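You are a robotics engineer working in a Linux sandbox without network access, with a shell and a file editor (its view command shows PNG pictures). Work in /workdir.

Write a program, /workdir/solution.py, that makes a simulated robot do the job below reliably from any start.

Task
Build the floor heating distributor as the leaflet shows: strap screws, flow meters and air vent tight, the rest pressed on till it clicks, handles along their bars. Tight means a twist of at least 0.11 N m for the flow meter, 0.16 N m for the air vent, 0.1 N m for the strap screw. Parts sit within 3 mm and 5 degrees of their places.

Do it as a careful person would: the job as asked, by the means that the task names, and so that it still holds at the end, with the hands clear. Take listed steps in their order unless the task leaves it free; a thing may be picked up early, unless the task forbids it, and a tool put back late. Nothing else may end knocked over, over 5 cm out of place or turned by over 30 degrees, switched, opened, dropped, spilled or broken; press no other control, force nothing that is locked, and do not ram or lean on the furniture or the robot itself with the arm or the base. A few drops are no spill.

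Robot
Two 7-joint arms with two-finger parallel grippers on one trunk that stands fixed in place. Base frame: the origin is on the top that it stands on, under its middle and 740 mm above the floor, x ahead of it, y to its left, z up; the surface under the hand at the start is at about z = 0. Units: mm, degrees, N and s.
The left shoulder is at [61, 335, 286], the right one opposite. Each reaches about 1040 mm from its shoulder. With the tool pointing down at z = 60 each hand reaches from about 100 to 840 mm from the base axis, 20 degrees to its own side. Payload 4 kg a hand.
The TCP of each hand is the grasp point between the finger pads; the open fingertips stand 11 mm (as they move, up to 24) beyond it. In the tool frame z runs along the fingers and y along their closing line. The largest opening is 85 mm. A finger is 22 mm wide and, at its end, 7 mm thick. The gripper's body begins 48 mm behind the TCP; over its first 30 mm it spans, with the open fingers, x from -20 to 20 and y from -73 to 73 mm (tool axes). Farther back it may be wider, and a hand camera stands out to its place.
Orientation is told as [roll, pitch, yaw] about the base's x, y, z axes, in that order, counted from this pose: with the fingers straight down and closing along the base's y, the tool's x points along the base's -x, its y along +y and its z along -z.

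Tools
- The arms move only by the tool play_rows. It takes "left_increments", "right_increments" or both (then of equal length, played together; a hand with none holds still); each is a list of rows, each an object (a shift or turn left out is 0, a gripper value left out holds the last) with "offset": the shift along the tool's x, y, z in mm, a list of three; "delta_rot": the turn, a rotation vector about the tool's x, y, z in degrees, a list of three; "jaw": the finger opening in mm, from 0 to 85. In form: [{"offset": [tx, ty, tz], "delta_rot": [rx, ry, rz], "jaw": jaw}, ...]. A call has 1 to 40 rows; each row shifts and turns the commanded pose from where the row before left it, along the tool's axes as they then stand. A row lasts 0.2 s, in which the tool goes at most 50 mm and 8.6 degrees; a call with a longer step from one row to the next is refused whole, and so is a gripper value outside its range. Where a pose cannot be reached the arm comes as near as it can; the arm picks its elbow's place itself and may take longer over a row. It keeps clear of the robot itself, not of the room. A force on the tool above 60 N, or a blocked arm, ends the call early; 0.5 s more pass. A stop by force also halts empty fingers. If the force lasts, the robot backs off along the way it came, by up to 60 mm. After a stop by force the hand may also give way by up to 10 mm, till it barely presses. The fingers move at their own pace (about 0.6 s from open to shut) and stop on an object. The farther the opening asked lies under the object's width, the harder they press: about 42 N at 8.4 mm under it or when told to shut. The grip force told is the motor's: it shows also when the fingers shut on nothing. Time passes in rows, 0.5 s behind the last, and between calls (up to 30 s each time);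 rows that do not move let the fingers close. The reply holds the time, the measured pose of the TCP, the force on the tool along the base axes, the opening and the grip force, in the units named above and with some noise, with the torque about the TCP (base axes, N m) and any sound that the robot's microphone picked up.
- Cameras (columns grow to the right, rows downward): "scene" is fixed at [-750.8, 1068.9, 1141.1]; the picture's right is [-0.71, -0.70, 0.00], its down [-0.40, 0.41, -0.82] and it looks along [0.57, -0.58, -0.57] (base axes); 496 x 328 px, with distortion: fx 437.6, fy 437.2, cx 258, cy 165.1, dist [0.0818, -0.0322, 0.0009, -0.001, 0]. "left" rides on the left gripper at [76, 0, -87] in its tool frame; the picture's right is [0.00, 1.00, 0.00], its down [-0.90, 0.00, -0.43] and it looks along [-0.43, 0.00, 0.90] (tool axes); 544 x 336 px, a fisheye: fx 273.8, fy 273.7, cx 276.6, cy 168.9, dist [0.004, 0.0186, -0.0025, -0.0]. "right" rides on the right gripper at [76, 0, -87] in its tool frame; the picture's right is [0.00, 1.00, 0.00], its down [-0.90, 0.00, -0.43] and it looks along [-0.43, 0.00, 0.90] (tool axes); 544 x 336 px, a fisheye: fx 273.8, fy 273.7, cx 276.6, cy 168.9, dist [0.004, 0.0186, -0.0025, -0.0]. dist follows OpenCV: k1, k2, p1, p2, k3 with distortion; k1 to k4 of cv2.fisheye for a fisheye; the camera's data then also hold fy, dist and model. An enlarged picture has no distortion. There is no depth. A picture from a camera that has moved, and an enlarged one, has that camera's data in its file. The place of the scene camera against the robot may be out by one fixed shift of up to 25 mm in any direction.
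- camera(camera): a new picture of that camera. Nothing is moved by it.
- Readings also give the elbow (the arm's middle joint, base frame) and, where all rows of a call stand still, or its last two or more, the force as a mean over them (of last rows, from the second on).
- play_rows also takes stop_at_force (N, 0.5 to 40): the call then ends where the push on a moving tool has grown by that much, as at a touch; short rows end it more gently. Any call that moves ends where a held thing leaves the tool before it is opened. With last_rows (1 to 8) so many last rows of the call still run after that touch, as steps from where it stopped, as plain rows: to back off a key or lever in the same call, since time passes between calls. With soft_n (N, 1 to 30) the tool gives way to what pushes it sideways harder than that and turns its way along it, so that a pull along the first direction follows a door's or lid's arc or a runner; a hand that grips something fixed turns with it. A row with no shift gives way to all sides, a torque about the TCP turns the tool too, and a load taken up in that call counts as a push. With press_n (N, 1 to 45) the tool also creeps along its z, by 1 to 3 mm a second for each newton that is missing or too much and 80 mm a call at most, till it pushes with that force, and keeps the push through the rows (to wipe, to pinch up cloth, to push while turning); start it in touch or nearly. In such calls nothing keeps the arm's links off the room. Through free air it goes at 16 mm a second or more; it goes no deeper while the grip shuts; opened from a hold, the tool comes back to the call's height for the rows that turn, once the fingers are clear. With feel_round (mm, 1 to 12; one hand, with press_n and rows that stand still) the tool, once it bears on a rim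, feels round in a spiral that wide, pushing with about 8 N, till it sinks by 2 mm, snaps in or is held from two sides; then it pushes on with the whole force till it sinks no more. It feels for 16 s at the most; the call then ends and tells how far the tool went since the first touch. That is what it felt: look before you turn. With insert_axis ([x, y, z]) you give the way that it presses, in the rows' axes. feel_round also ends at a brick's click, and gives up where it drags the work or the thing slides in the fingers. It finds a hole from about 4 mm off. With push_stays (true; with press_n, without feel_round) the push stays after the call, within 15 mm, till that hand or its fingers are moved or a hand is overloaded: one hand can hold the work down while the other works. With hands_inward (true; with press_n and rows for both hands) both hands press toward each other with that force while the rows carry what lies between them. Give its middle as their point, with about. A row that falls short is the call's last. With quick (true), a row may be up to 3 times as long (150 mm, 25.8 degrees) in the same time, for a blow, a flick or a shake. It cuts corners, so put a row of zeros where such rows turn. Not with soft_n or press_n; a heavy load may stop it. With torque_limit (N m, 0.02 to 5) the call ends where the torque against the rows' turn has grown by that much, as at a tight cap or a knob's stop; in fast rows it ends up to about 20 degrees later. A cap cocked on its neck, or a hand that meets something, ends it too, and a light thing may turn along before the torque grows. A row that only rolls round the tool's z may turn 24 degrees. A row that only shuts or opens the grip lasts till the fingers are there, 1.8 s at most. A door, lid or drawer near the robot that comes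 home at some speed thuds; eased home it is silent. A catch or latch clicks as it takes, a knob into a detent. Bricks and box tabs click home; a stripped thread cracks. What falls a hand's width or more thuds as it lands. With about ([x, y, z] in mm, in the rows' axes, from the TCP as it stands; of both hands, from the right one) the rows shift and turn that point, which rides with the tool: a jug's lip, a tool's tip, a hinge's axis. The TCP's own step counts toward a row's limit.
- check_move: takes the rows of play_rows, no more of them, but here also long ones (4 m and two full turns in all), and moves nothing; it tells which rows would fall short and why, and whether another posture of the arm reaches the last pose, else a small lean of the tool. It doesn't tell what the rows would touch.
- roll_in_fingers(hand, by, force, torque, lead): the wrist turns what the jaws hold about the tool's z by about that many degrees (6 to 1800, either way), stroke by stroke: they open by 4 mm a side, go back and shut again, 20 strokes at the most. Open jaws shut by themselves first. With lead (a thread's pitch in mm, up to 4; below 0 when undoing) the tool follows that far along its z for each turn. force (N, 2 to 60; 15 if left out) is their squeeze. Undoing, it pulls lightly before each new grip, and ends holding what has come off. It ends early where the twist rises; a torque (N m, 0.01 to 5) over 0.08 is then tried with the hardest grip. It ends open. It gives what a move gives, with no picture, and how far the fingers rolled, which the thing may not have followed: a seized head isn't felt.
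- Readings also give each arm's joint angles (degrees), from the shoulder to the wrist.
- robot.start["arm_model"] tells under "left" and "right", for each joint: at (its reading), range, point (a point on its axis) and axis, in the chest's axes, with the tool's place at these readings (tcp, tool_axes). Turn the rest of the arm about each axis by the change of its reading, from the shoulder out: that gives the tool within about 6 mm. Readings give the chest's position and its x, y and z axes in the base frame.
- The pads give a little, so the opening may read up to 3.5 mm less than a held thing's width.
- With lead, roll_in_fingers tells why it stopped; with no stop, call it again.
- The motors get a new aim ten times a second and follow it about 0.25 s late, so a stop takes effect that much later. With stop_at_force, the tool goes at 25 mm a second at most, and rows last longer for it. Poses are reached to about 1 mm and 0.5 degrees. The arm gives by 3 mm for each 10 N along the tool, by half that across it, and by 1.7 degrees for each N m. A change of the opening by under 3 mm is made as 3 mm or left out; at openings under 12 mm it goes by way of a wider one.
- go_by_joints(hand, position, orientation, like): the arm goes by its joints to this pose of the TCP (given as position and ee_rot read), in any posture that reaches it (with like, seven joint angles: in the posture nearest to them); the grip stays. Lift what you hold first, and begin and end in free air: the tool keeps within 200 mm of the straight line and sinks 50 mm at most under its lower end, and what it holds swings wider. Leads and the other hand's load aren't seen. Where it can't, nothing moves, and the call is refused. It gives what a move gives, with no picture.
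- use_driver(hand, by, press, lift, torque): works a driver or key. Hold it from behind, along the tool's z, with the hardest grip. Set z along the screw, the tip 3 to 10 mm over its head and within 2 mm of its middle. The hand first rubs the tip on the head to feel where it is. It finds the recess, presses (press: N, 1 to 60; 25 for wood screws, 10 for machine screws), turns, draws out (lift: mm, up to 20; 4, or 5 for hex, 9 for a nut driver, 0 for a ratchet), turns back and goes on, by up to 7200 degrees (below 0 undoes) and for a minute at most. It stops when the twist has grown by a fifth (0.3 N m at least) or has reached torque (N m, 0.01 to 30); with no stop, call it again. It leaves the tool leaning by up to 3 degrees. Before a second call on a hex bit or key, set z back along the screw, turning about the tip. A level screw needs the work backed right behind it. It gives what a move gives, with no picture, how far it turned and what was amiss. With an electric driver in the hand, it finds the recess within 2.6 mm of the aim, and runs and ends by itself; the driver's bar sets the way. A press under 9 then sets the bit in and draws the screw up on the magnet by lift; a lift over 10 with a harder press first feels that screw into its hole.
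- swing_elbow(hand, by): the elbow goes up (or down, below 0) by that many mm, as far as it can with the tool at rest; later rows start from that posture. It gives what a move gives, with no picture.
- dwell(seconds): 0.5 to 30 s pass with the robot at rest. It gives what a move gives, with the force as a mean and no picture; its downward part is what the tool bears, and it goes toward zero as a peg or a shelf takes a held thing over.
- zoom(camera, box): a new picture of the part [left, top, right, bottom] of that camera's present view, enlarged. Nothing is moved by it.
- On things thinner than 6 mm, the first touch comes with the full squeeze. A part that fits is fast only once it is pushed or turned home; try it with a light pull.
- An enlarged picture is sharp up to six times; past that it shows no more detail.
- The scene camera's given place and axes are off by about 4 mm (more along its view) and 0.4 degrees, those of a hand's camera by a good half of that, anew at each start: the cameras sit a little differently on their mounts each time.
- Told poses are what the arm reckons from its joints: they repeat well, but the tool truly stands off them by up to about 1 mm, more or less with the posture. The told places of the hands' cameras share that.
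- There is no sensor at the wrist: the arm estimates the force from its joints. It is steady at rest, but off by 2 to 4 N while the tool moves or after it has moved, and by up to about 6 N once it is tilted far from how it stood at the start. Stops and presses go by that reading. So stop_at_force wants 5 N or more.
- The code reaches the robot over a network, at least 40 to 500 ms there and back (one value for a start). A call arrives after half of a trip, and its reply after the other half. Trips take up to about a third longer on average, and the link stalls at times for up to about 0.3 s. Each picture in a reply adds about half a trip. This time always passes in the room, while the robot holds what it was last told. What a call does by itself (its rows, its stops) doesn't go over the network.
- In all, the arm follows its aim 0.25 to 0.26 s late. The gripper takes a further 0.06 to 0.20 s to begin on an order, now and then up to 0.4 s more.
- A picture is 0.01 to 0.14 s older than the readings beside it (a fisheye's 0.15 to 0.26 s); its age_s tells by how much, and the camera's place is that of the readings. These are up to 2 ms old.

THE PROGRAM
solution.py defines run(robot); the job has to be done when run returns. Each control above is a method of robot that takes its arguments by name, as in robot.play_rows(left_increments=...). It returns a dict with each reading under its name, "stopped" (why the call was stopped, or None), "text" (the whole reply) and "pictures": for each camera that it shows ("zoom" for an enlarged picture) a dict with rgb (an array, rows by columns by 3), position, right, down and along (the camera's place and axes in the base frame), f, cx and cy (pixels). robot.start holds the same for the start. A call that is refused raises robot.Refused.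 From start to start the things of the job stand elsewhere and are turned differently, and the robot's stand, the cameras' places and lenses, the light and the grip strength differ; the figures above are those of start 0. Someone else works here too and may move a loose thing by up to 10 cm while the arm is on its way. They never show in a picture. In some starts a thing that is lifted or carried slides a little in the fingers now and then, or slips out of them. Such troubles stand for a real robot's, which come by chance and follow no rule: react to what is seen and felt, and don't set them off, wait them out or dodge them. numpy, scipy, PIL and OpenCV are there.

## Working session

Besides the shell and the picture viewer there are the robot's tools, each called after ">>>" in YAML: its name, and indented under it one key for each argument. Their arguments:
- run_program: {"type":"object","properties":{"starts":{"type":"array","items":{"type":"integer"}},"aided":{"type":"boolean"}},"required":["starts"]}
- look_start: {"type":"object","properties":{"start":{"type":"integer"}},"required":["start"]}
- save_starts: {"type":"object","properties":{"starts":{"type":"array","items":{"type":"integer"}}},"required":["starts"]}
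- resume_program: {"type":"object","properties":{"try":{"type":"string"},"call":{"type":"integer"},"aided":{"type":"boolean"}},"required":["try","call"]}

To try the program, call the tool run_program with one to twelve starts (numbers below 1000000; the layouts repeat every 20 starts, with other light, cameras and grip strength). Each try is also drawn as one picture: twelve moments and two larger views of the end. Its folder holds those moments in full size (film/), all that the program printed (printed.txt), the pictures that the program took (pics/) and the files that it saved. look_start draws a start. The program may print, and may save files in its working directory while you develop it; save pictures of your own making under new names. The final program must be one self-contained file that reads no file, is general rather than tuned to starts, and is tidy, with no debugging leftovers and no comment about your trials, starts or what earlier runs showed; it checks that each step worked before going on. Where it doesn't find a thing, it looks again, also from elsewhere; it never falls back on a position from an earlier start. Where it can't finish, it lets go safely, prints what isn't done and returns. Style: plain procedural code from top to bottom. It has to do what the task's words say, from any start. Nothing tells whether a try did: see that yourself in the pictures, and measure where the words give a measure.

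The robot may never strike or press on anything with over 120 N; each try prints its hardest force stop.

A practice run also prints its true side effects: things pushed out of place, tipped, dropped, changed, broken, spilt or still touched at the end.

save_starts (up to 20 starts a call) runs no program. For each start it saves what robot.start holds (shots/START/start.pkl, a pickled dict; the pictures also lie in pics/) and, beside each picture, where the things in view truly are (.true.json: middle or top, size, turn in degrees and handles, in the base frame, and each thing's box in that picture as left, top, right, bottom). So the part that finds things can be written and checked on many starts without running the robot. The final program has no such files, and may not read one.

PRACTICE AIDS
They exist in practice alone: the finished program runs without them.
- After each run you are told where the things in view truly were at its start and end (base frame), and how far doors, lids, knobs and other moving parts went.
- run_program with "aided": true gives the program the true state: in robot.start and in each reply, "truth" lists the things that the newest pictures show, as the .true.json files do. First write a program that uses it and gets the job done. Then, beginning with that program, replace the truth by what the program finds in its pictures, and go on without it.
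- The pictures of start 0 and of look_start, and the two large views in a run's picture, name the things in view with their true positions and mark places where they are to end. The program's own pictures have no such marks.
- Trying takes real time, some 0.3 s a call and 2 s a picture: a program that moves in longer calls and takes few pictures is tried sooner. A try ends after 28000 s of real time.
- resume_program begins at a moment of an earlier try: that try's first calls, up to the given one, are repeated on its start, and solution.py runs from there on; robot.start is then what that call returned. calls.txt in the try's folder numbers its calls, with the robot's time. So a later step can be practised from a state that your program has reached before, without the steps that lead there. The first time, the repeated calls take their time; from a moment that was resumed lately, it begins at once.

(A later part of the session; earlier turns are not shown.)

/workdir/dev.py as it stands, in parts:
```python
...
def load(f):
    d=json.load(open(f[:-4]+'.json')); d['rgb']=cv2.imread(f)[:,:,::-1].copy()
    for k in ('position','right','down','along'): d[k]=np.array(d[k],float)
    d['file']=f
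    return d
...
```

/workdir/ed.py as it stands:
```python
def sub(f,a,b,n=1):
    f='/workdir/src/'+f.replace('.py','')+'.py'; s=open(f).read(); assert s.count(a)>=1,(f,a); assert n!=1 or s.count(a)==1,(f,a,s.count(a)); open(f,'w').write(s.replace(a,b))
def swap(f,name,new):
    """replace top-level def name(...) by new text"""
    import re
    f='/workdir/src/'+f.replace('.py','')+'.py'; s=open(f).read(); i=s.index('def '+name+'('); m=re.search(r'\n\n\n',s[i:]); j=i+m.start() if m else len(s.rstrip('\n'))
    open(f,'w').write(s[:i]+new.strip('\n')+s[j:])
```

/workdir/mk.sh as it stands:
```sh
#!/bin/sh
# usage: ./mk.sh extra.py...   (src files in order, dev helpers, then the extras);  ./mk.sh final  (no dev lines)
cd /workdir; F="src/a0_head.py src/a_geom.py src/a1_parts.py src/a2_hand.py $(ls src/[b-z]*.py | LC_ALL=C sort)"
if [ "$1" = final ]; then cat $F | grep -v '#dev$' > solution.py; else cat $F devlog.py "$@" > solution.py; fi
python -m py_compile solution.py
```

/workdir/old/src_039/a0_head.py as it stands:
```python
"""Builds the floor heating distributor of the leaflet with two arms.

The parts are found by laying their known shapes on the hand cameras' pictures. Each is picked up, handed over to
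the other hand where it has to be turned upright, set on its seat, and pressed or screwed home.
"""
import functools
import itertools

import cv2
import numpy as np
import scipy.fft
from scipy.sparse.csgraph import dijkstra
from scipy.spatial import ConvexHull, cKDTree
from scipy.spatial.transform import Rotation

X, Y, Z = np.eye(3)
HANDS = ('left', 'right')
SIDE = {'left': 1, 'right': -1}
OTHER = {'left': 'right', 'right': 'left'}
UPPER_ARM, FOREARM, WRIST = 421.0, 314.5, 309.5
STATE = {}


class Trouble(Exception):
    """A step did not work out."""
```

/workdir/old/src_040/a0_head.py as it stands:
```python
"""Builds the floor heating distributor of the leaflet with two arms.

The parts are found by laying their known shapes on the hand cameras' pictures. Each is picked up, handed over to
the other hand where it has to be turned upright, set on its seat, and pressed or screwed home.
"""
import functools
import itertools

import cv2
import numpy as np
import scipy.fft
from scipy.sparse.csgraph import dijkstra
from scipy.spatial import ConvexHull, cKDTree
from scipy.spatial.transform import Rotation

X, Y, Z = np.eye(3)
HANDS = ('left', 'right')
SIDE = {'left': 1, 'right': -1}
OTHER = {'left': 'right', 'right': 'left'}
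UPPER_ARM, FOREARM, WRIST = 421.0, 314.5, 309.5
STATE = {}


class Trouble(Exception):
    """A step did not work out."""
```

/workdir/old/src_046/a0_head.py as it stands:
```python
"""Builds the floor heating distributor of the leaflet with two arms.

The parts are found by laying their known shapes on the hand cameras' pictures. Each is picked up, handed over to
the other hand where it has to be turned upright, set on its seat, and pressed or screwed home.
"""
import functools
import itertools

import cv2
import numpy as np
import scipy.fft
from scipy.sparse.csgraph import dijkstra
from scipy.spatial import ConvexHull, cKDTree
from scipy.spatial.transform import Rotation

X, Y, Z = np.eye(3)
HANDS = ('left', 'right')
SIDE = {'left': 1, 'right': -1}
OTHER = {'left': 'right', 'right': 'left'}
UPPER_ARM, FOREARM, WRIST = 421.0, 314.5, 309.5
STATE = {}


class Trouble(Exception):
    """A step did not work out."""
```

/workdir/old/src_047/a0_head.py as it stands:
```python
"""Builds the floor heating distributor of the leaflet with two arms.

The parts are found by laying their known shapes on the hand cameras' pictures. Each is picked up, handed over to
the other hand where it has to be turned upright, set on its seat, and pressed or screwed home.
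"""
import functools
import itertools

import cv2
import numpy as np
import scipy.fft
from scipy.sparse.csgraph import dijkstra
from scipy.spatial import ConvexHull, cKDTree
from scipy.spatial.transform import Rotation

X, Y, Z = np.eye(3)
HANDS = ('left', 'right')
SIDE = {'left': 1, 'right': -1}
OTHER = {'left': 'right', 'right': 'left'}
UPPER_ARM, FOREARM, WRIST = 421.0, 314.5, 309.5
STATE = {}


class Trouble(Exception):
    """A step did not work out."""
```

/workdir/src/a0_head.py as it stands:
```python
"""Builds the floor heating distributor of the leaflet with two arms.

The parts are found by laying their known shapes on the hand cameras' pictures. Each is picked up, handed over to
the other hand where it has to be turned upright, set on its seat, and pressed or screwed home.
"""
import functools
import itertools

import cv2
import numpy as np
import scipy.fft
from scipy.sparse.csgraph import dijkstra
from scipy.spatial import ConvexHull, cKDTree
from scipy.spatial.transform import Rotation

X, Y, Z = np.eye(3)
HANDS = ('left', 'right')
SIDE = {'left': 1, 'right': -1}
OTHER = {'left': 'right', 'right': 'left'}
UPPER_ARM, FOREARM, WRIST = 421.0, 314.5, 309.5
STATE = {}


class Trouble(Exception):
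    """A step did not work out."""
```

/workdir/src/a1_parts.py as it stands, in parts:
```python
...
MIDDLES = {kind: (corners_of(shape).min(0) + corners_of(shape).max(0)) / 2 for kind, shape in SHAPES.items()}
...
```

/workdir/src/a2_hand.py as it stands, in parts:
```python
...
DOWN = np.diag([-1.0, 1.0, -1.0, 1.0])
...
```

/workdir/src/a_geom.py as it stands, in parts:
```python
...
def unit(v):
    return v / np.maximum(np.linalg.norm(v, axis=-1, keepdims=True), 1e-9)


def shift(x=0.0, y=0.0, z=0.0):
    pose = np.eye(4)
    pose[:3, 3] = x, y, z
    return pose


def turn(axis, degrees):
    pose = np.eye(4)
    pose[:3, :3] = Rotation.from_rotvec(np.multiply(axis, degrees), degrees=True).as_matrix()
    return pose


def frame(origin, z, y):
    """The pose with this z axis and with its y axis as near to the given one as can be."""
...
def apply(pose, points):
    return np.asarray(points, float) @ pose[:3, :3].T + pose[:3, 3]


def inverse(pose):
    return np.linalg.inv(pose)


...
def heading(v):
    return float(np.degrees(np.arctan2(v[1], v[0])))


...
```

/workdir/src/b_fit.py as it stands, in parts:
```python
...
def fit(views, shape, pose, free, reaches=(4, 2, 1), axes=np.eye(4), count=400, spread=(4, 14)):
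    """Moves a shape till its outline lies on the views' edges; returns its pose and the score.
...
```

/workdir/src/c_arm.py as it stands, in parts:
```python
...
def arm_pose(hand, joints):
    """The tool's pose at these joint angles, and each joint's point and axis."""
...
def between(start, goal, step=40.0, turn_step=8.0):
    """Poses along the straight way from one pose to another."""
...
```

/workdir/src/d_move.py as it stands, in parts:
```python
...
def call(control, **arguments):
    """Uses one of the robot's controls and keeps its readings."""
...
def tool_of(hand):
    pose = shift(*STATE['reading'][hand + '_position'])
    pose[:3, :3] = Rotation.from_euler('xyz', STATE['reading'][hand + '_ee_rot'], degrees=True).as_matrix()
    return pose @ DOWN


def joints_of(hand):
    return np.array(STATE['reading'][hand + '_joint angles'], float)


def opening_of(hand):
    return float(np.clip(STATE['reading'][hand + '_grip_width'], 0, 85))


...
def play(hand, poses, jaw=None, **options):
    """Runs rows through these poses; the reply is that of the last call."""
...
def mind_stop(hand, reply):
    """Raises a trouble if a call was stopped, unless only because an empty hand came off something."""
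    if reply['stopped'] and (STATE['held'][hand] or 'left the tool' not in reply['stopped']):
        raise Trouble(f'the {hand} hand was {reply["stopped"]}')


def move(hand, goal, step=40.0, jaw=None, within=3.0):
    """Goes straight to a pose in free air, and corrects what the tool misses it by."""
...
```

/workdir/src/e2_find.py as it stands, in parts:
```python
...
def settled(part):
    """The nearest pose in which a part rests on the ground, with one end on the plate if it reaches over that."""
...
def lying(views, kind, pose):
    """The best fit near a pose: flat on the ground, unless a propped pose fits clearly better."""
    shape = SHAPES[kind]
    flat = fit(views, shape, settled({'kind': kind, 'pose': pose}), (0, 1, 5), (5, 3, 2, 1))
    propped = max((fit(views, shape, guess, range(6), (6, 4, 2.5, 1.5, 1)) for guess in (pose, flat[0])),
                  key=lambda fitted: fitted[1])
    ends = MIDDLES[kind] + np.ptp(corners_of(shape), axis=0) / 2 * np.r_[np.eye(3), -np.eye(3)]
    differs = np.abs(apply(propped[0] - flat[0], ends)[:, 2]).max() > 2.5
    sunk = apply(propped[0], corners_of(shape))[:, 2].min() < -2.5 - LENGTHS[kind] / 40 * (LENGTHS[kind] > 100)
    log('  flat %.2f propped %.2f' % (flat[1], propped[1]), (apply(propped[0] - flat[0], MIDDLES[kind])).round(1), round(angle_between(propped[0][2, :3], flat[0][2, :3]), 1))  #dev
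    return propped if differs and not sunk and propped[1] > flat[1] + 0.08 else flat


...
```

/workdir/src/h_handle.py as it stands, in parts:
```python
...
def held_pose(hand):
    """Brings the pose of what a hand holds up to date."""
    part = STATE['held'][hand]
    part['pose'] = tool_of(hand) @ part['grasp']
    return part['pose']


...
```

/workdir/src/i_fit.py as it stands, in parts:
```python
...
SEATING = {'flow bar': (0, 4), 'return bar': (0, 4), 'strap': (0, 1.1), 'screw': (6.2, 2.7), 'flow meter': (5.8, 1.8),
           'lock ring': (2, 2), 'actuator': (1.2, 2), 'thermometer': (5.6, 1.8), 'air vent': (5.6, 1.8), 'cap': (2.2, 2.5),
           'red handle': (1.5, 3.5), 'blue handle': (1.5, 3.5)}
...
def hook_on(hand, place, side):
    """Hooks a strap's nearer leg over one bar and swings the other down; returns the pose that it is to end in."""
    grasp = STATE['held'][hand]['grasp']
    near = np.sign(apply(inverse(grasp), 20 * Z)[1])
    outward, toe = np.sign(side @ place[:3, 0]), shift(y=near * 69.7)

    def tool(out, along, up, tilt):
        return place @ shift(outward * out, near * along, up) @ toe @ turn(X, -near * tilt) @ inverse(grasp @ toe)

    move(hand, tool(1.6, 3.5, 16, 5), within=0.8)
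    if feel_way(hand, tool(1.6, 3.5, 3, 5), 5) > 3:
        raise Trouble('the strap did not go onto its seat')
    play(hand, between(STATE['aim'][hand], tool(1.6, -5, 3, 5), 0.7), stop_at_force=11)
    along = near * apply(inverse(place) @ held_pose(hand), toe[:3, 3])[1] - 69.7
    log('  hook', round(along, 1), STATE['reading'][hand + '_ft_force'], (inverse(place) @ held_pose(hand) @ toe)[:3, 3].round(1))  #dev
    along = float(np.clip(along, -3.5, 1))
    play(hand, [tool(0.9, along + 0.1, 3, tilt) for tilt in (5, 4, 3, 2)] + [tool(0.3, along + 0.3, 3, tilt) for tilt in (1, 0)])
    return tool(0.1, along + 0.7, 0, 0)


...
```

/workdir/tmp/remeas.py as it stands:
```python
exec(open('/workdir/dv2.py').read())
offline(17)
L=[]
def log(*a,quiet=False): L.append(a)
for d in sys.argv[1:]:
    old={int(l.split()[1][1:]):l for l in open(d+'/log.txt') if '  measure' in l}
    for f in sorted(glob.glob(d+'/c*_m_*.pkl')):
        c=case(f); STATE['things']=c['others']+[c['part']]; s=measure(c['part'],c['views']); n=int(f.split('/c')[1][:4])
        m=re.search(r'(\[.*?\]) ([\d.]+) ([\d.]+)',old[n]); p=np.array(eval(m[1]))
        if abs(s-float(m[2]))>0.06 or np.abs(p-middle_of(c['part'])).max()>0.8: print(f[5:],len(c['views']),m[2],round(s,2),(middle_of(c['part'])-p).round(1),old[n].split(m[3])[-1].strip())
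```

>>> run_program:
  starts: [5]
  aided: true

```text
start 5: the program ran to its end; ended at 124 s after 41 calls; force stops 0; side effects: none; picture: runs/048_start5/film.png
truly, at the start (base frame, mm): flow bar middle [346.0, 95.0, 42.0], turned 0.0 degrees; return bar middle [346.0, -375.0, 42.0], turned 0.0 degrees; bracket strap middle [573.0, 236.0, 8.0], turned -72.0 degrees; bracket strap middle [473.0, -178.0, 8.0], turned -21.0 degrees; flow meter middle [152.0, -161.0, 10.0], turned 56.0 degrees; flow meter middle [364.0, 301.0, 10.0], turned 72.0 degrees; flow meter middle [482.0, -79.0, 10.0], turned -112.0 degrees; lock ring middle [317.0, 158.0, 8.0], turned -11.0 degrees; lock ring middle [534.0, 348.0, 8.0], turned -129.0 degrees; lock ring middle [472.0, 0.0, 8.0], turned -41.0 degrees; valve actuator middle [43.0, -472.0, 20.0], turned 178.0 degrees; valve actuator middle [116.0, -84.0, 20.0], turned 161.0 degrees; valve actuator middle [365.0, -571.0, 20.0], turned -66.0 degrees; red valve handle middle [254.0, 340.0, 11.0], turned -11.0 degrees; blue valve handle middle [253.0, -474.0, 11.0], turned -93.0 degrees; strap screw middle [391.0, 179.0, 4.0], turned -20.0 degrees
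truly, at the end (base frame, mm): flow bar middle [346.0, 95.0, 42.0], turned 0.0 degrees; return bar middle [346.0, -375.0, 42.0], turned 0.0 degrees; bracket strap middle [573.0, 236.0, 8.0], turned -72.0 degrees; bracket strap middle [473.0, -178.0, 8.0], turned -21.0 degrees; flow meter middle [152.0, -161.0, 10.0], turned 56.0 degrees; flow meter middle [364.0, 301.0, 10.0], turned 72.0 degrees; flow meter middle [482.0, -79.0, 10.0], turned -112.0 degrees; lock ring middle [317.0, 158.0, 8.0], turned -11.0 degrees; lock ring middle [534.0, 348.0, 8.0], turned -129.0 degrees; lock ring middle [472.0, 0.0, 8.0], turned -41.0 degrees; valve actuator middle [43.0, -472.0, 20.0], turned 178.0 degrees; valve actuator middle [116.0, -84.0, 20.0], turned 161.0 degrees; valve actuator middle [365.0, -571.0, 20.0], turned -66.0 degrees; red valve handle middle [254.0, 340.0, 11.0], turned -11.0 degrees; blue valve handle middle [253.0, -474.0, 11.0], turned -93.0 degrees; strap screw middle [391.0, 179.0, 4.0], turned -20.0 degrees
0.1 [ 55.  44.   0.  78. 114. -27.   0.]
   ok [ 54  41  -2  81 104 -17  -1] -> [ 54  41  -2  81 105 -17  -1] [ 56.  -1. -12.]
0.2 [ 55.  44.   1.  78. 114. -27.  -0.]
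   ok [54 38 -2 84 93 -9  0] -> [54 38 -2 84 93 -9  0] [ 58.   3. -25.]
0.3 [ 55.  44.  -0.  78. 114. -27.  -0.]
   ok [55 35 -1 86 81  0  0] -> [56 35  1 86 80 -1  0] [ 58.   8. -39.]
0.4 [ 56.  44.   1.  78. 114. -27.  -0.]
   ok [55 32 -1 89 70  8  1] -> [55 32 -1 89 70  8  0] [ 55.  13. -52.]
0.5 [ 55.  44.   0.  78. 114. -27.  -0.]
   ok [55 30 -1 92 58 17  1] -> [55 30 -1 92 59 17  1] [ 49.  16. -66.]
0.6 [ 55.  44.   0.  78. 114. -27.  -0.]
   ok [55 27 -1 95 46 26  1] -> [55 27 -1 95 46 26  2] [ 41.  17. -80.]
0.75 [ 55.  44.  -0.  78. 115. -27.  -0.]
   ok [56 22  0 99 29 38  2] -> [55 22 -1 99 29 38  2] [ 26.  14. -99.]
1.0 [ 55.  44.  -0.  78. 114. -27.   0.]
   ok [ 56  15   0 106   0  60   3] -> [ 55  15  -1 106   0  60   3] [  -0.   -1. -121.]
steps
   ok [ 54  30  -2  78 116 -26  -1] -> [ 55  30   0  78 115 -27   0] [ 62. -12.  -1.]
   ok [ 54  30  -2  78 116  30  -1] -> [ 53  30  -3  78 116  30  -1] [ 86. -29. -59.]
   ok [54 30 -2 78 60 40 -1] -> [53 30 -3 78 60 41 -1] [ 56.  11. -83.]
   ok [ 54  30  -2  78 116 -26  -1] -> [ 55  30   0  78 114 -26   1] [ 62. -12.  -1.]
   ok [ 54  30  -2  78  60 -35  -1] -> [ 53  30  -4  78  61 -34  -1] [92. 36. -3.]
   ok [54 30 -2 78 60 17 -1] -> [54 30 -2 78 61 17 -2] [ 62.  23. -62.]
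rows [ 46.  30. -14.  92.  71.  22.  -8.]
elbow [ 46.  30. -14.  92.  70.  22.  -8.] 
right_elbow: [211.1, -181.1, 649.0]
right hand out of reach, approached as far as the arm can: row 1
chest position: [0.1, -0.0, 285.8]
chest axes: [[1.0, 0.0, 0.0], [0.0, 1.0, 0.0], [0.0, 0.0, 1.0]]
```

```bash
cd /workdir; python - <<'EOF'
import pickle,numpy as np
s=pickle.load(open('shots/2/start.pkl','rb'))
m={h:{k:np.asarray(v).tolist() for k,v in s['arm_model'][h].items()} for h in ('left','right')}
open('t_ref.py','w').write('''

MODEL = %r


def run(robot):
    start = robot.start
    STATE.update(robot=robot, reading=start, chest=np.array([0, 0, 285.9]), model={}, aim={}, snaps=0, held=dict.fromkeys(HANDS), things=[])
    for hand in HANDS:
        model = {name: np.array(value, float) for name, value in MODEL[hand].items()}
        model.update(axis=unit(model['axis']), tool=frame(model['tcp'], *model['tool_axes'][:0:-1]))
        STATE['model'][hand], STATE['aim'][hand] = model, tool_of(hand)
    hand = 'right'
    print(joints_of('right').round(), joints_of('left').round(), tool_of('right')[:3, 3].round(), opening_of(hand))

    def go(q, like=True):
        goal = arm_pose(hand, q)[0]
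        yaw = heading(-goal[:3, 0])
        leaning = turn(Z, -yaw) @ goal @ DOWN
        o = [heading([leaning[1, 1], -leaning[1, 2]]), heading([leaning[0, 0], -leaning[2, 0]]), yaw]
        try:
            r = call('go_by_joints', hand=hand, position=goal[:3, 3].tolist(), orientation=o, **({'like': q.tolist()} if like else {}))
            STATE['aim'][hand] = goal
            print('   ok', q.round().astype(int), '->', joints_of(hand).round().astype(int), np.round(o))
            return True
        except Trouble as t:
            print('   NO', q.round().astype(int), like, np.round(o), str(t)[-60:])
            return False
    a = joints_of(hand); b = np.array([57, 39, 3, 68, 62, 25, 9.0])
    for f in (1, 1.5, 2, 0.75, 0.5, 0.25):
        if go(a + f * (b - a)):
            go(a)
    for f in (0.25, 0.5, 0.75, 1, 1.25, 1.5, 1.75, 2):
        go(a + f * (b - a))
''' % m)
EOF
./mk.sh t_ref.py; sed -n 300,306p runs/047_start1002/calls.txt
```

```text
300 487.1 s zoom
301 489.8 s play_rows
302 493.8 s go_by_joints
303 497.7 s go_by_joints
304 499.2 s go_by_joints
305 501.4 s play_rows
306 503.9 s play_rows
```

>>> resume_program:
  try: "047_start1002"
  call: 304
  aided: true

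```text
start 1002: the program ran to its end; ended at 522 s after 16 calls; force stops 0; side effects: hm flow is still touched; picture: runs/049_start1002/film.png
truly, at the start (base frame, mm): flow bar middle [381.0, 390.0, 20.0], turned 160.0 degrees; return bar middle [346.0, -175.0, 42.0], turned 0.0 degrees; bracket strap middle [487.0, 171.0, 8.0], turned -4.0 degrees; bracket strap middle [131.0, 79.0, 8.0], turned 154.0 degrees; flow meter middle [300.0, 256.0, 10.0], turned 60.0 degrees; flow meter middle [440.0, 153.0, 10.0], turned 71.0 degrees; flow meter middle [310.0, 581.0, 10.0], turned 18.0 degrees; lock ring middle [321.0, 510.0, 8.0], turned -65.0 degrees; lock ring middle [207.0, 83.0, 8.0], turned 111.0 degrees; lock ring middle [415.0, 466.0, 8.0], turned 13.0 degrees; valve actuator middle [313.0, -353.0, 20.0], turned -65.0 degrees; valve actuator middle [285.0, -256.0, 20.0], turned 112.0 degrees; valve actuator middle [394.0, -323.0, 20.0], turned -66.0 degrees; red valve handle middle [192.0, 201.0, 11.0], turned -138.0 degrees; blue valve handle middle [201.0, -449.0, 11.0], turned 79.0 degrees; strap screw middle [294.0, 527.0, 4.0], turned 52.0 degrees
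truly, at the end (base frame, mm): flow bar middle [372.0, 58.0, 296.0], turned -90.0 degrees; return bar middle [268.0, 68.0, 56.0], turned -90.0 degrees; bracket strap middle [487.0, 171.0, 8.0], turned -4.0 degrees; bracket strap middle [131.0, 79.0, 8.0], turned 154.0 degrees; flow meter middle [300.0, 256.0, 10.0], turned 60.0 degrees; flow meter middle [440.0, 153.0, 10.0], turned 71.0 degrees; flow meter middle [309.0, 585.0, 10.0], turned 94.0 degrees; lock ring middle [321.0, 510.0, 8.0], turned -65.0 degrees; lock ring middle [207.0, 83.0, 8.0], turned 111.0 degrees; lock ring middle [415.0, 466.0, 8.0], turned 13.0 degrees; valve actuator middle [313.0, -353.0, 20.0], turned -65.0 degrees; valve actuator middle [285.0, -256.0, 20.0], turned 112.0 degrees; valve actuator middle [394.0, -323.0, 20.0], turned -66.0 degrees; red valve handle middle [192.0, 201.0, 11.0], turned -138.0 degrees; strap screw middle [294.0, 527.0, 4.0], turned 52.0 degrees; strap screw middle [523.0, 456.0, 4.0], turned -105.0 degrees
[ 60.  47.   7.  72. 123. -35. -18.] [-49.   4.  -2.  98.   0.  78.   1.] [367. 381. 203.] 34.0
   NO [57 39  3 68 62 25  9] True [ 64.   7. -64.] _by_joints was refused: it found no way there; nothing moved
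   NO [55 35  1 66 31 55 23] True [ 37.   5. -88.] _by_joints was refused: it found no way there; nothing moved
   NO [54 31 -1 64  1 85 36] True [  0.  -1. -90.] _by_joints was refused: it found no way there; nothing moved
   NO [58 41  4 69 77 10  2] True [ 69.   4. -48.] _by_joints was refused: it found no way there; nothing moved
   ok [59 43  5 70 93 -5 -5] -> [59 43  5 70 93 -5 -5] [ 67.   1. -31.]
   ok [ 60  47   7  72 123 -35 -18] -> [ 61  47   8  71 123 -36 -18] [45.  3. -0.]
   ok [ 60  45   6  71 108 -20 -11] -> [ 60  45   6  71 108 -20 -12] [ 58.  -0. -14.]
   ok [ 60  47   7  72 123 -35 -18] -> [ 61  47   8  72 122 -36 -18] [45.  3. -0.]
   ok [ 60  45   6  71 108 -20 -11] -> [ 60  45   6  71 108 -20 -12] [ 58.  -0. -14.]
   ok [59 43  5 70 93 -5 -5] -> [60 43  6 70 93 -6 -6] [ 67.   1. -31.]
   ok [58 41  4 69 77 10  2] -> [58 41  4 69 79 10  1] [ 69.   4. -48.]
   ok [57 39  3 68 62 25  9] -> [56 39  2 68 62 26  9] [ 64.   7. -64.]
   ok [56 37  2 67 47 40 16] -> [56 37  2 67 47 40 16] [ 53.   8. -78.]
   ok [55 35  1 66 31 55 23] -> [55 35  1 66 32 55 22] [ 37.   5. -88.]
   ok [54 33  0 65 16 70 29] -> [54 33 -1 65 17 70 29] [ 20.   2. -92.]
   ok [54 31 -1 64  1 85 36] -> [53 31 -2 64  2 85 36] [  0.  -1. -90.]
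```

```bash
cd /workdir; cat > tmp/e.py <<'EOF'
from ed import *
swap('d_move','swing','''
def swing(hand, goal, joints, splits=2):
    """One leg of a journey, made in halves if the arm refuses it; returns whether it ends in the planned posture."""
    yaw = heading(-goal[:3, 0])
    leaning = turn(Z, -yaw) @ goal @ DOWN
    orientation = [heading([leaning[1, 1], -leaning[1, 2]]), heading([leaning[0, 0], -leaning[2, 0]]), yaw]
    try:
        reply = call('go_by_joints', hand=hand, position=goal[:3, 3].tolist(), orientation=orientation,
                     like=joints.tolist())
    except Trouble:
        log('REFUSED', hand, splits, joints_of(hand).round(), joints.round(), quiet=True)  #dev
        if splits:
            halfway = (joints_of(hand) + joints) / 2
            swing(hand, arm_pose(hand, halfway)[0], halfway, splits - 1)
            return swing(hand, goal, joints, splits - 1)
        move(hand, goal)
    else:
        STATE['aim'][hand] = tool_of(hand) if reply['stopped'] else goal
        mind_stop(hand, reply)
    log('STRAY', (joints_of(hand) - joints).round(), joints.round(), quiet=True) if np.abs(joints_of(hand) - joints).max() > 15 else 0  #dev
    return np.abs(joints_of(hand) - joints).max() < 15
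''')
sub('i_fit','''    play(hand, between(STATE['aim'][hand], tool(1.6, -5, 3, 5), 0.7), stop_at_force=11)
    along = near * apply(inverse(place) @ held_pose(hand), toe[:3, 3])[1] - 69.7
    log('  hook', round(along, 1), STATE['reading'][hand + '_ft_force'], (inverse(place) @ held_pose(hand) @ toe)[:3, 3].round(1))  #dev
    along = float(np.clip(along, -3.5, 1))
''','''    for aim in (-5, -7, -9):
        play(hand, between(STATE['aim'][hand], tool(1.6, aim, 3, 5), 0.7), stop_at_force=11)
        along = near * apply(inverse(place) @ held_pose(hand), toe[:3, 3])[1] - 69.7
        log('  hook', round(along, 1), STATE['reading'][hand + '_ft_force'], (inverse(place) @ held_pose(hand) @ toe)[:3, 3].round(1))  #dev
        if along > aim + 1.8:
            break
    else:
        raise Trouble('the strap did not touch the bar')
    along = min(along, 1)
''')
sub('e2_find','''    """The best fit near a pose: flat on the ground, unless a propped pose fits clearly better."""''',
'''    """The best fit near a pose: flat on the ground, unless it is high above that or a propped pose fits much better."""''')
sub('e2_find','''    flat = fit(views, shape, settled({'kind': kind, 'pose': pose}), (0, 1, 5), (5, 3, 2, 1))
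''','''    low = settled({'kind': kind, 'pose': pose})
    if apply(pose - low, MIDDLES[kind])[2] > 30:
        return fit(views, shape, pose, range(6), (6, 4, 2.5, 1.5, 1))
    flat = fit(views, shape, low, (0, 1, 5), (5, 3, 2, 1))
''')
EOF
PYTHONPATH=/workdir:$PYTHONPATH python tmp/e.py; python tmp/remeas.py runs/047_start1005 | cut -c1-200; grep -n "def apply" -A4 src/a_geom.py
```

```text
047_start1005/c0404_m_strap.pkl 3 0.16 0.7 [-0.7  1.3 58.1] 
30:def apply(pose, points):
31-    return np.asarray(points, float) @ pose[:3, :3].T + pose[:3, 3]
32-
33-
34-def inverse(pose):
```

```bash
cd /workdir; ls runs/047_start1004/film | tail -4; python - <<'EOF'
import cv2,numpy as np,glob
ims=[]
for s in (1000,1001,1002,1003,1004,1006,1007,1008,1009,1010,1011):
    fs=sorted(glob.glob(f'/workdir/runs/047_start{s}/film/*'))
    im=cv2.imread([f for f in fs if 'scene' in f or True][11]); 
    y={1000:-40,1001:160,1002:60,1003:60,1004:160,1006:160,1007:-140,1008:-140,1009:-140,1010:-40,1011:-140}[s]
    cam=np.array([-750.8,1068.9,1141.1]); R=np.array([[-.71,-.70,0],[-.40,.41,-.82],[.57,-.58,-.57]]); q=R@(np.array([320,y,80])-cam); sc=im.shape[1]/496
    u,v=((np.array([258,165.1])+437*q[:2]/q[2])*sc).astype(int); h=int(62*sc)
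    c=cv2.resize(im[max(v-int(h*.75),0):v+int(h*.75),u-h:u+h],(400,300),interpolation=cv2.INTER_CUBIC); cv2.putText(c,str(s),(5,20),0,0.7,(0,255,255),2); ims.append(c)
ims.append(ims[0]*0); print(im.shape)
cv2.imwrite('/workdir/tmp/v.png',np.vstack([np.hstack(ims[k:k+4]) for k in (0,4,8)]))
EOF
```

```text
08_1877s.png
09_2623s.png
10_3063s.png
11_3494s.png
(400, 640, 3)
```

View /workdir/tmp/v.png

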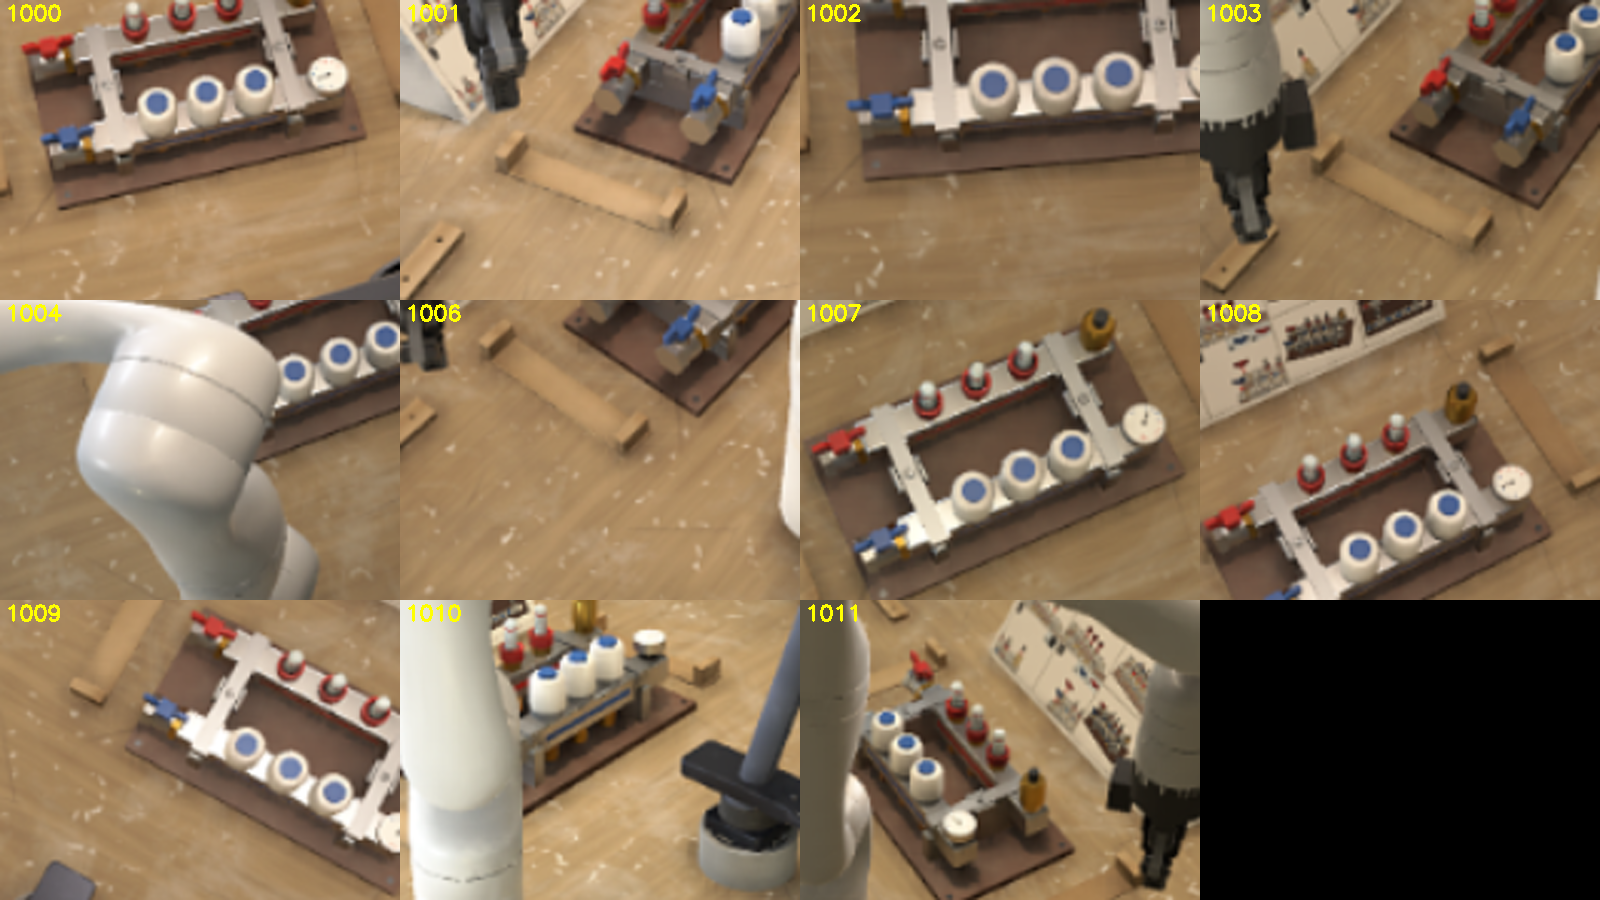

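```bash
cd /workdir; cat > t_strap.py <<'EOF'


_seats, _hook, _set_on = leaflet_seats, hook_on, set_on
BAD = {'n': 0, 'now': None}


def leaflet_seats(plate):
    return _seats(plate)[:5]


def hook_on(hand, place, side):
    if BAD['now'] is None:
        return _hook(hand, place, side)
    goal = place @ BAD['now'] @ inverse(STATE['held'][hand]['grasp'])
    move(hand, shift(z=22) @ goal)
    return goal


def set_on(hand, seat, spin):
    BAD['now'] = None
    if seat['kind'] == 'strap' and not seat.get('spoilt'):
        seat['spoilt'] = True
        BAD['n'] += 1
        BAD['now'] = [shift(y=5), shift(0, -9) @ turn(Z, 4), shift(y=-3.5), shift(5, 12)][(BAD['n'] + 2 * int(joints_of(hand)[0] > 20)) % 4]
        log('SPOIL', BAD['now'][:3, 3])
        SEATING['strap'] = (0, 16)
    try:
        _set_on(hand, seat, spin)
    finally:
        SEATING['strap'] = (0, 1.1)
EOF
./mk.sh t_strap.py
```

```text
(no output)
```

>>> run_program:
  starts: [1005,1002,1008,13]
  aided: true

```text
start 1005: the program ran to its end; ended at 1389 s after 669 calls; force stops 0; side effects: none; picture: runs/050_start1005/film.png
truly, at the start (base frame, mm): flow bar middle [346.0, 95.0, 42.0], turned 0.0 degrees; return bar middle [346.0, -375.0, 42.0], turned 0.0 degrees; bracket strap middle [573.0, 237.0, 8.0], turned -72.0 degrees; bracket strap middle [473.0, -178.0, 8.0], turned -21.0 degrees; flow meter middle [152.0, -161.0, 10.0], turned 56.0 degrees; flow meter middle [364.0, 302.0, 10.0], turned 72.0 degrees; flow meter middle [482.0, -79.0, 10.0], turned -112.0 degrees; lock ring middle [317.0, 158.0, 8.0], turned -11.0 degrees; lock ring middle [534.0, 349.0, 8.0], turned -129.0 degrees; lock ring middle [472.0, 0.0, 8.0], turned -41.0 degrees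; valve actuator middle [44.0, -472.0, 20.0], turned 178.0 degrees; valve actuator middle [116.0, -84.0, 20.0], turned 161.0 degrees; valve actuator middle [366.0, -571.0, 20.0], turned -66.0 degrees; red valve handle middle [253.0, 340.0, 11.0], turned -11.0 degrees; blue valve handle middle [254.0, -474.0, 11.0], turned -93.0 degrees; strap screw middle [391.0, 180.0, 4.0], turned -20.0 degrees
truly, at the end (base frame, mm): flow bar middle [372.0, -130.0, 56.0], turned -90.0 degrees; return bar middle [268.0, -131.0, 56.0], turned -90.0 degrees; bracket strap middle [319.0, -47.0, 73.0], turned -90.0 degrees; bracket strap middle [320.0, -232.0, 72.0], turned -90.0 degrees; flow meter middle [152.0, -161.0, 10.0], turned 56.0 degrees; flow meter middle [368.0, 300.0, 10.0], turned -4.0 degrees; flow meter middle [486.0, -81.0, 10.0], turned -37.0 degrees; lock ring middle [317.0, 158.0, 8.0], turned -11.0 degrees; lock ring middle [534.0, 349.0, 8.0], turned -129.0 degrees; lock ring middle [472.0, 0.0, 8.0], turned -41.0 degrees; valve actuator middle [44.0, -472.0, 20.0], turned 178.0 degrees; valve actuator middle [116.0, -84.0, 20.0], turned 161.0 degrees; valve actuator middle [366.0, -571.0, 20.0], turned -66.0 degrees; red valve handle middle [253.0, 340.0, 11.0], turned -11.0 degrees; blue valve handle middle [254.0, -474.0, 11.0], turned -93.0 degrees; strap screw middle [320.0, -232.0, 74.0], turned 113.0 degrees
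the strap was not felt; trying again
the strap is not where it was; trying again
the strap is not home; trying again
the strap is not home; trying again
the fingers shut to 0 mm on the screw; trying again
the fingers shut to 0 mm on the screw; trying again
the screw is not where it was; trying again
the distributor is built

start 1002: the program ran to its end; ended at 1184 s after 589 calls; force stops 0; side effects: none; picture: runs/050_start1002/film.png
truly, at the start (base frame, mm): flow bar middle [381.0, 390.0, 20.0], turned 160.0 degrees; return bar middle [346.0, -175.0, 42.0], turned 0.0 degrees; bracket strap middle [487.0, 171.0, 8.0], turned -4.0 degrees; bracket strap middle [131.0, 79.0, 8.0], turned 154.0 degrees; flow meter middle [300.0, 256.0, 10.0], turned 60.0 degrees; flow meter middle [440.0, 153.0, 10.0], turned 71.0 degrees; flow meter middle [310.0, 581.0, 10.0], turned 18.0 degrees; lock ring middle [321.0, 510.0, 8.0], turned -65.0 degrees; lock ring middle [207.0, 83.0, 8.0], turned 111.0 degrees; lock ring middle [415.0, 466.0, 8.0], turned 13.0 degrees; valve actuator middle [313.0, -353.0, 20.0], turned -65.0 degrees; valve actuator middle [285.0, -256.0, 20.0], turned 112.0 degrees; valve actuator middle [394.0, -323.0, 20.0], turned -66.0 degrees; red valve handle middle [192.0, 201.0, 11.0], turned -138.0 degrees; blue valve handle middle [201.0, -449.0, 11.0], turned 79.0 degrees; strap screw middle [294.0, 527.0, 4.0], turned 52.0 degrees
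truly, at the end (base frame, mm): flow bar middle [371.0, 70.0, 56.0], turned -90.0 degrees; return bar middle [269.0, 68.0, 56.0], turned -90.0 degrees; bracket strap middle [319.0, 152.0, 73.0], turned 91.0 degrees; bracket strap middle [320.0, -32.0, 72.0], turned 91.0 degrees; flow meter middle [300.0, 256.0, 10.0], turned 60.0 degrees; flow meter middle [444.0, 152.0, 10.0], turned -5.0 degrees; flow meter middle [309.0, 585.0, 10.0], turned 94.0 degrees; lock ring middle [321.0, 510.0, 8.0], turned -65.0 degrees; lock ring middle [207.0, 83.0, 8.0], turned 111.0 degrees; lock ring middle [415.0, 466.0, 8.0], turned 13.0 degrees; valve actuator middle [313.0, -353.0, 20.0], turned -65.0 degrees; valve actuator middle [285.0, -256.0, 20.0], turned 112.0 degrees; valve actuator middle [394.0, -323.0, 20.0], turned -66.0 degrees; red valve handle middle [192.0, 201.0, 11.0], turned -138.0 degrees; blue valve handle middle [201.0, -449.0, 11.0], turned 79.0 degrees; strap screw middle [294.0, 527.0, 4.0], turned 52.0 degrees
the strap is not home; trying again
the strap has moved; trying again
the strap is not home; trying again
the distributor is built

start 1008: the program ran to its end; ended at 1256 s after 642 calls; force stops 0; side effects: none; picture: runs/050_start1008/film.png
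truly, at the start (base frame, mm): flow bar middle [203.0, -60.0, 36.0], turned -100.0 degrees; return bar middle [346.0, -375.0, 42.0], turned 0.0 degrees; bracket strap middle [489.0, -46.0, 8.0], turned 173.0 degrees; bracket strap middle [470.0, -259.0, 8.0], turned 0.0 degrees; flow meter middle [424.0, 60.0, 10.0], turned -121.0 degrees; flow meter middle [352.0, 192.0, 10.0], turned 160.0 degrees; flow meter middle [369.0, 412.0, 10.0], turned -14.0 degrees; lock ring middle [438.0, 4.0, 8.0], turned -151.0 degrees; lock ring middle [582.0, 195.0, 8.0], turned 44.0 degrees; lock ring middle [74.0, 52.0, 8.0], turned -21.0 degrees; valve actuator middle [265.0, -469.0, 20.0], turned 69.0 degrees; valve actuator middle [186.0, -446.0, 20.0], turned 166.0 degrees; valve actuator middle [556.0, -517.0, 20.0], turned -42.0 degrees; red valve handle middle [303.0, 332.0, 11.0], turned -133.0 degrees; blue valve handle middle [467.0, -520.0, 11.0], turned -104.0 degrees; strap screw middle [179.0, 147.0, 4.0], turned 98.0 degrees
truly, at the end (base frame, mm): flow bar middle [371.0, -132.0, 56.0], turned -90.0 degrees; return bar middle [268.0, -130.0, 56.0], turned -90.0 degrees; bracket strap middle [320.0, -48.0, 73.0], turned 90.0 degrees; bracket strap middle [321.0, -232.0, 72.0], turned -90.0 degrees; flow meter middle [424.0, 60.0, 10.0], turned -121.0 degrees; flow meter middle [352.0, 192.0, 10.0], turned 160.0 degrees; flow meter middle [369.0, 412.0, 10.0], turned -14.0 degrees; lock ring middle [438.0, 4.0, 8.0], turned -151.0 degrees; lock ring middle [582.0, 195.0, 8.0], turned 44.0 degrees; lock ring middle [74.0, 52.0, 8.0], turned -21.0 degrees; valve actuator middle [265.0, -469.0, 20.0], turned 69.0 degrees; valve actuator middle [186.0, -446.0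, 20.0], turned 166.0 degrees; valve actuator middle [556.0, -517.0, 20.0], turned -42.0 degrees; red valve handle middle [303.0, 332.0, 11.0], turned -133.0 degrees; blue valve handle middle [467.0, -520.0, 11.0], turned -104.0 degrees; strap screw middle [320.0, -232.0, 74.0], turned -46.0 degrees
the strap is not home; trying again
the strap has moved; trying again
the strap is not where it was; trying again
the strap is not home; trying again
the fingers shut to 0 mm on the screw; trying again
the distributor is built

start 13: the program ran to its end; ended at 1671 s after 863 calls; force stops 0; side effects: none; picture: runs/050_start13/film.png
truly, at the start (base frame, mm): flow bar middle [346.0, 195.0, 42.0], turned 0.0 degrees; return bar middle [380.0, -329.0, 36.0], turned 173.0 degrees; bracket strap middle [190.0, 89.0, 8.0], turned 151.0 degrees; bracket strap middle [474.0, -143.0, 8.0], turned 9.0 degrees; flow meter middle [477.0, 259.0, 10.0], turned 115.0 degrees; flow meter middle [209.0, 381.0, 10.0], turned -156.0 degrees; flow meter middle [484.0, 122.0, 10.0], turned 116.0 degrees; lock ring middle [103.0, 440.0, 8.0], turned -43.0 degrees; lock ring middle [447.0, 12.0, 8.0], turned -45.0 degrees; lock ring middle [294.0, 462.0, 8.0], turned 139.0 degrees; valve actuator middle [161.0, -115.0, 20.0], turned -45.0 degrees; valve actuator middle [481.0, -415.0, 20.0], turned 157.0 degrees; valve actuator middle [159.0, -218.0, 20.0], turned -154.0 degrees; red valve handle middle [157.0, 292.0, 11.0], turned 60.0 degrees; blue valve handle middle [225.0, -420.0, 11.0], turned -98.0 degrees; strap screw middle [554.0, 300.0, 4.0], turned 175.0 degrees
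truly, at the end (base frame, mm): flow bar middle [372.0, -31.0, 56.0], turned -90.0 degrees; return bar middle [268.0, -30.0, 56.0], turned -90.0 degrees; bracket strap middle [120.0, 121.0, 8.0], turned 0.0 degrees; bracket strap middle [334.0, -140.0, 77.0], turned -89.0 degrees; flow meter middle [480.0, 260.0, 10.0], turned 40.0 degrees; flow meter middle [209.0, 381.0, 10.0], turned -156.0 degrees; flow meter middle [487.0, 123.0, 10.0], turned 40.0 degrees; lock ring middle [103.0, 440.0, 8.0], turned -43.0 degrees; lock ring middle [447.0, 12.0, 8.0], turned -45.0 degrees; lock ring middle [294.0, 462.0, 8.0], turned 139.0 degrees; valve actuator middle [161.0, -115.0, 20.0], turned -45.0 degrees; valve actuator middle [481.0, -415.0, 20.0], turned 157.0 degrees; valve actuator middle [159.0, -218.0, 20.0], turned -154.0 degrees; red valve handle middle [157.0, 292.0, 11.0], turned 60.0 degrees; blue valve handle middle [225.0, -420.0, 11.0], turned -98.0 degrees; strap screw middle [554.0, 300.0, 4.0], turned 175.0 degrees
the strap has moved; trying again
the strap is not where it was; trying again
the strap is not home; trying again
the strap is not where it was; trying again
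the strap did not go onto its seat; trying again
the strap did not go onto its seat; trying again
the strap did not go onto its seat; trying again
the strap did not go onto its seat; trying again
the strap did not go onto its seat; trying again
the strap did not go onto its seat; trying again
the strap did not go onto its seat; trying again
the strap did not go onto its seat; trying again
the strap did not go onto its seat; trying again
the strap did not go onto its seat; trying again
the strap did not go onto its seat; trying again
the strap did not go onto its seat; trying again
the strap did not go onto its seat; trying again
the strap did not go onto its seat; trying again
the strap did not go onto its seat; trying again
the strap did not go onto its seat; trying again
the strap did not go onto its seat; trying again
the strap did not go onto its seat; trying again
the strap did not go onto its seat; trying again
the strap did not go onto its seat; trying again
the strap did not go onto its seat; trying again
stopping, since the strap did not go onto its seat
not done: strap, strap, screw
```

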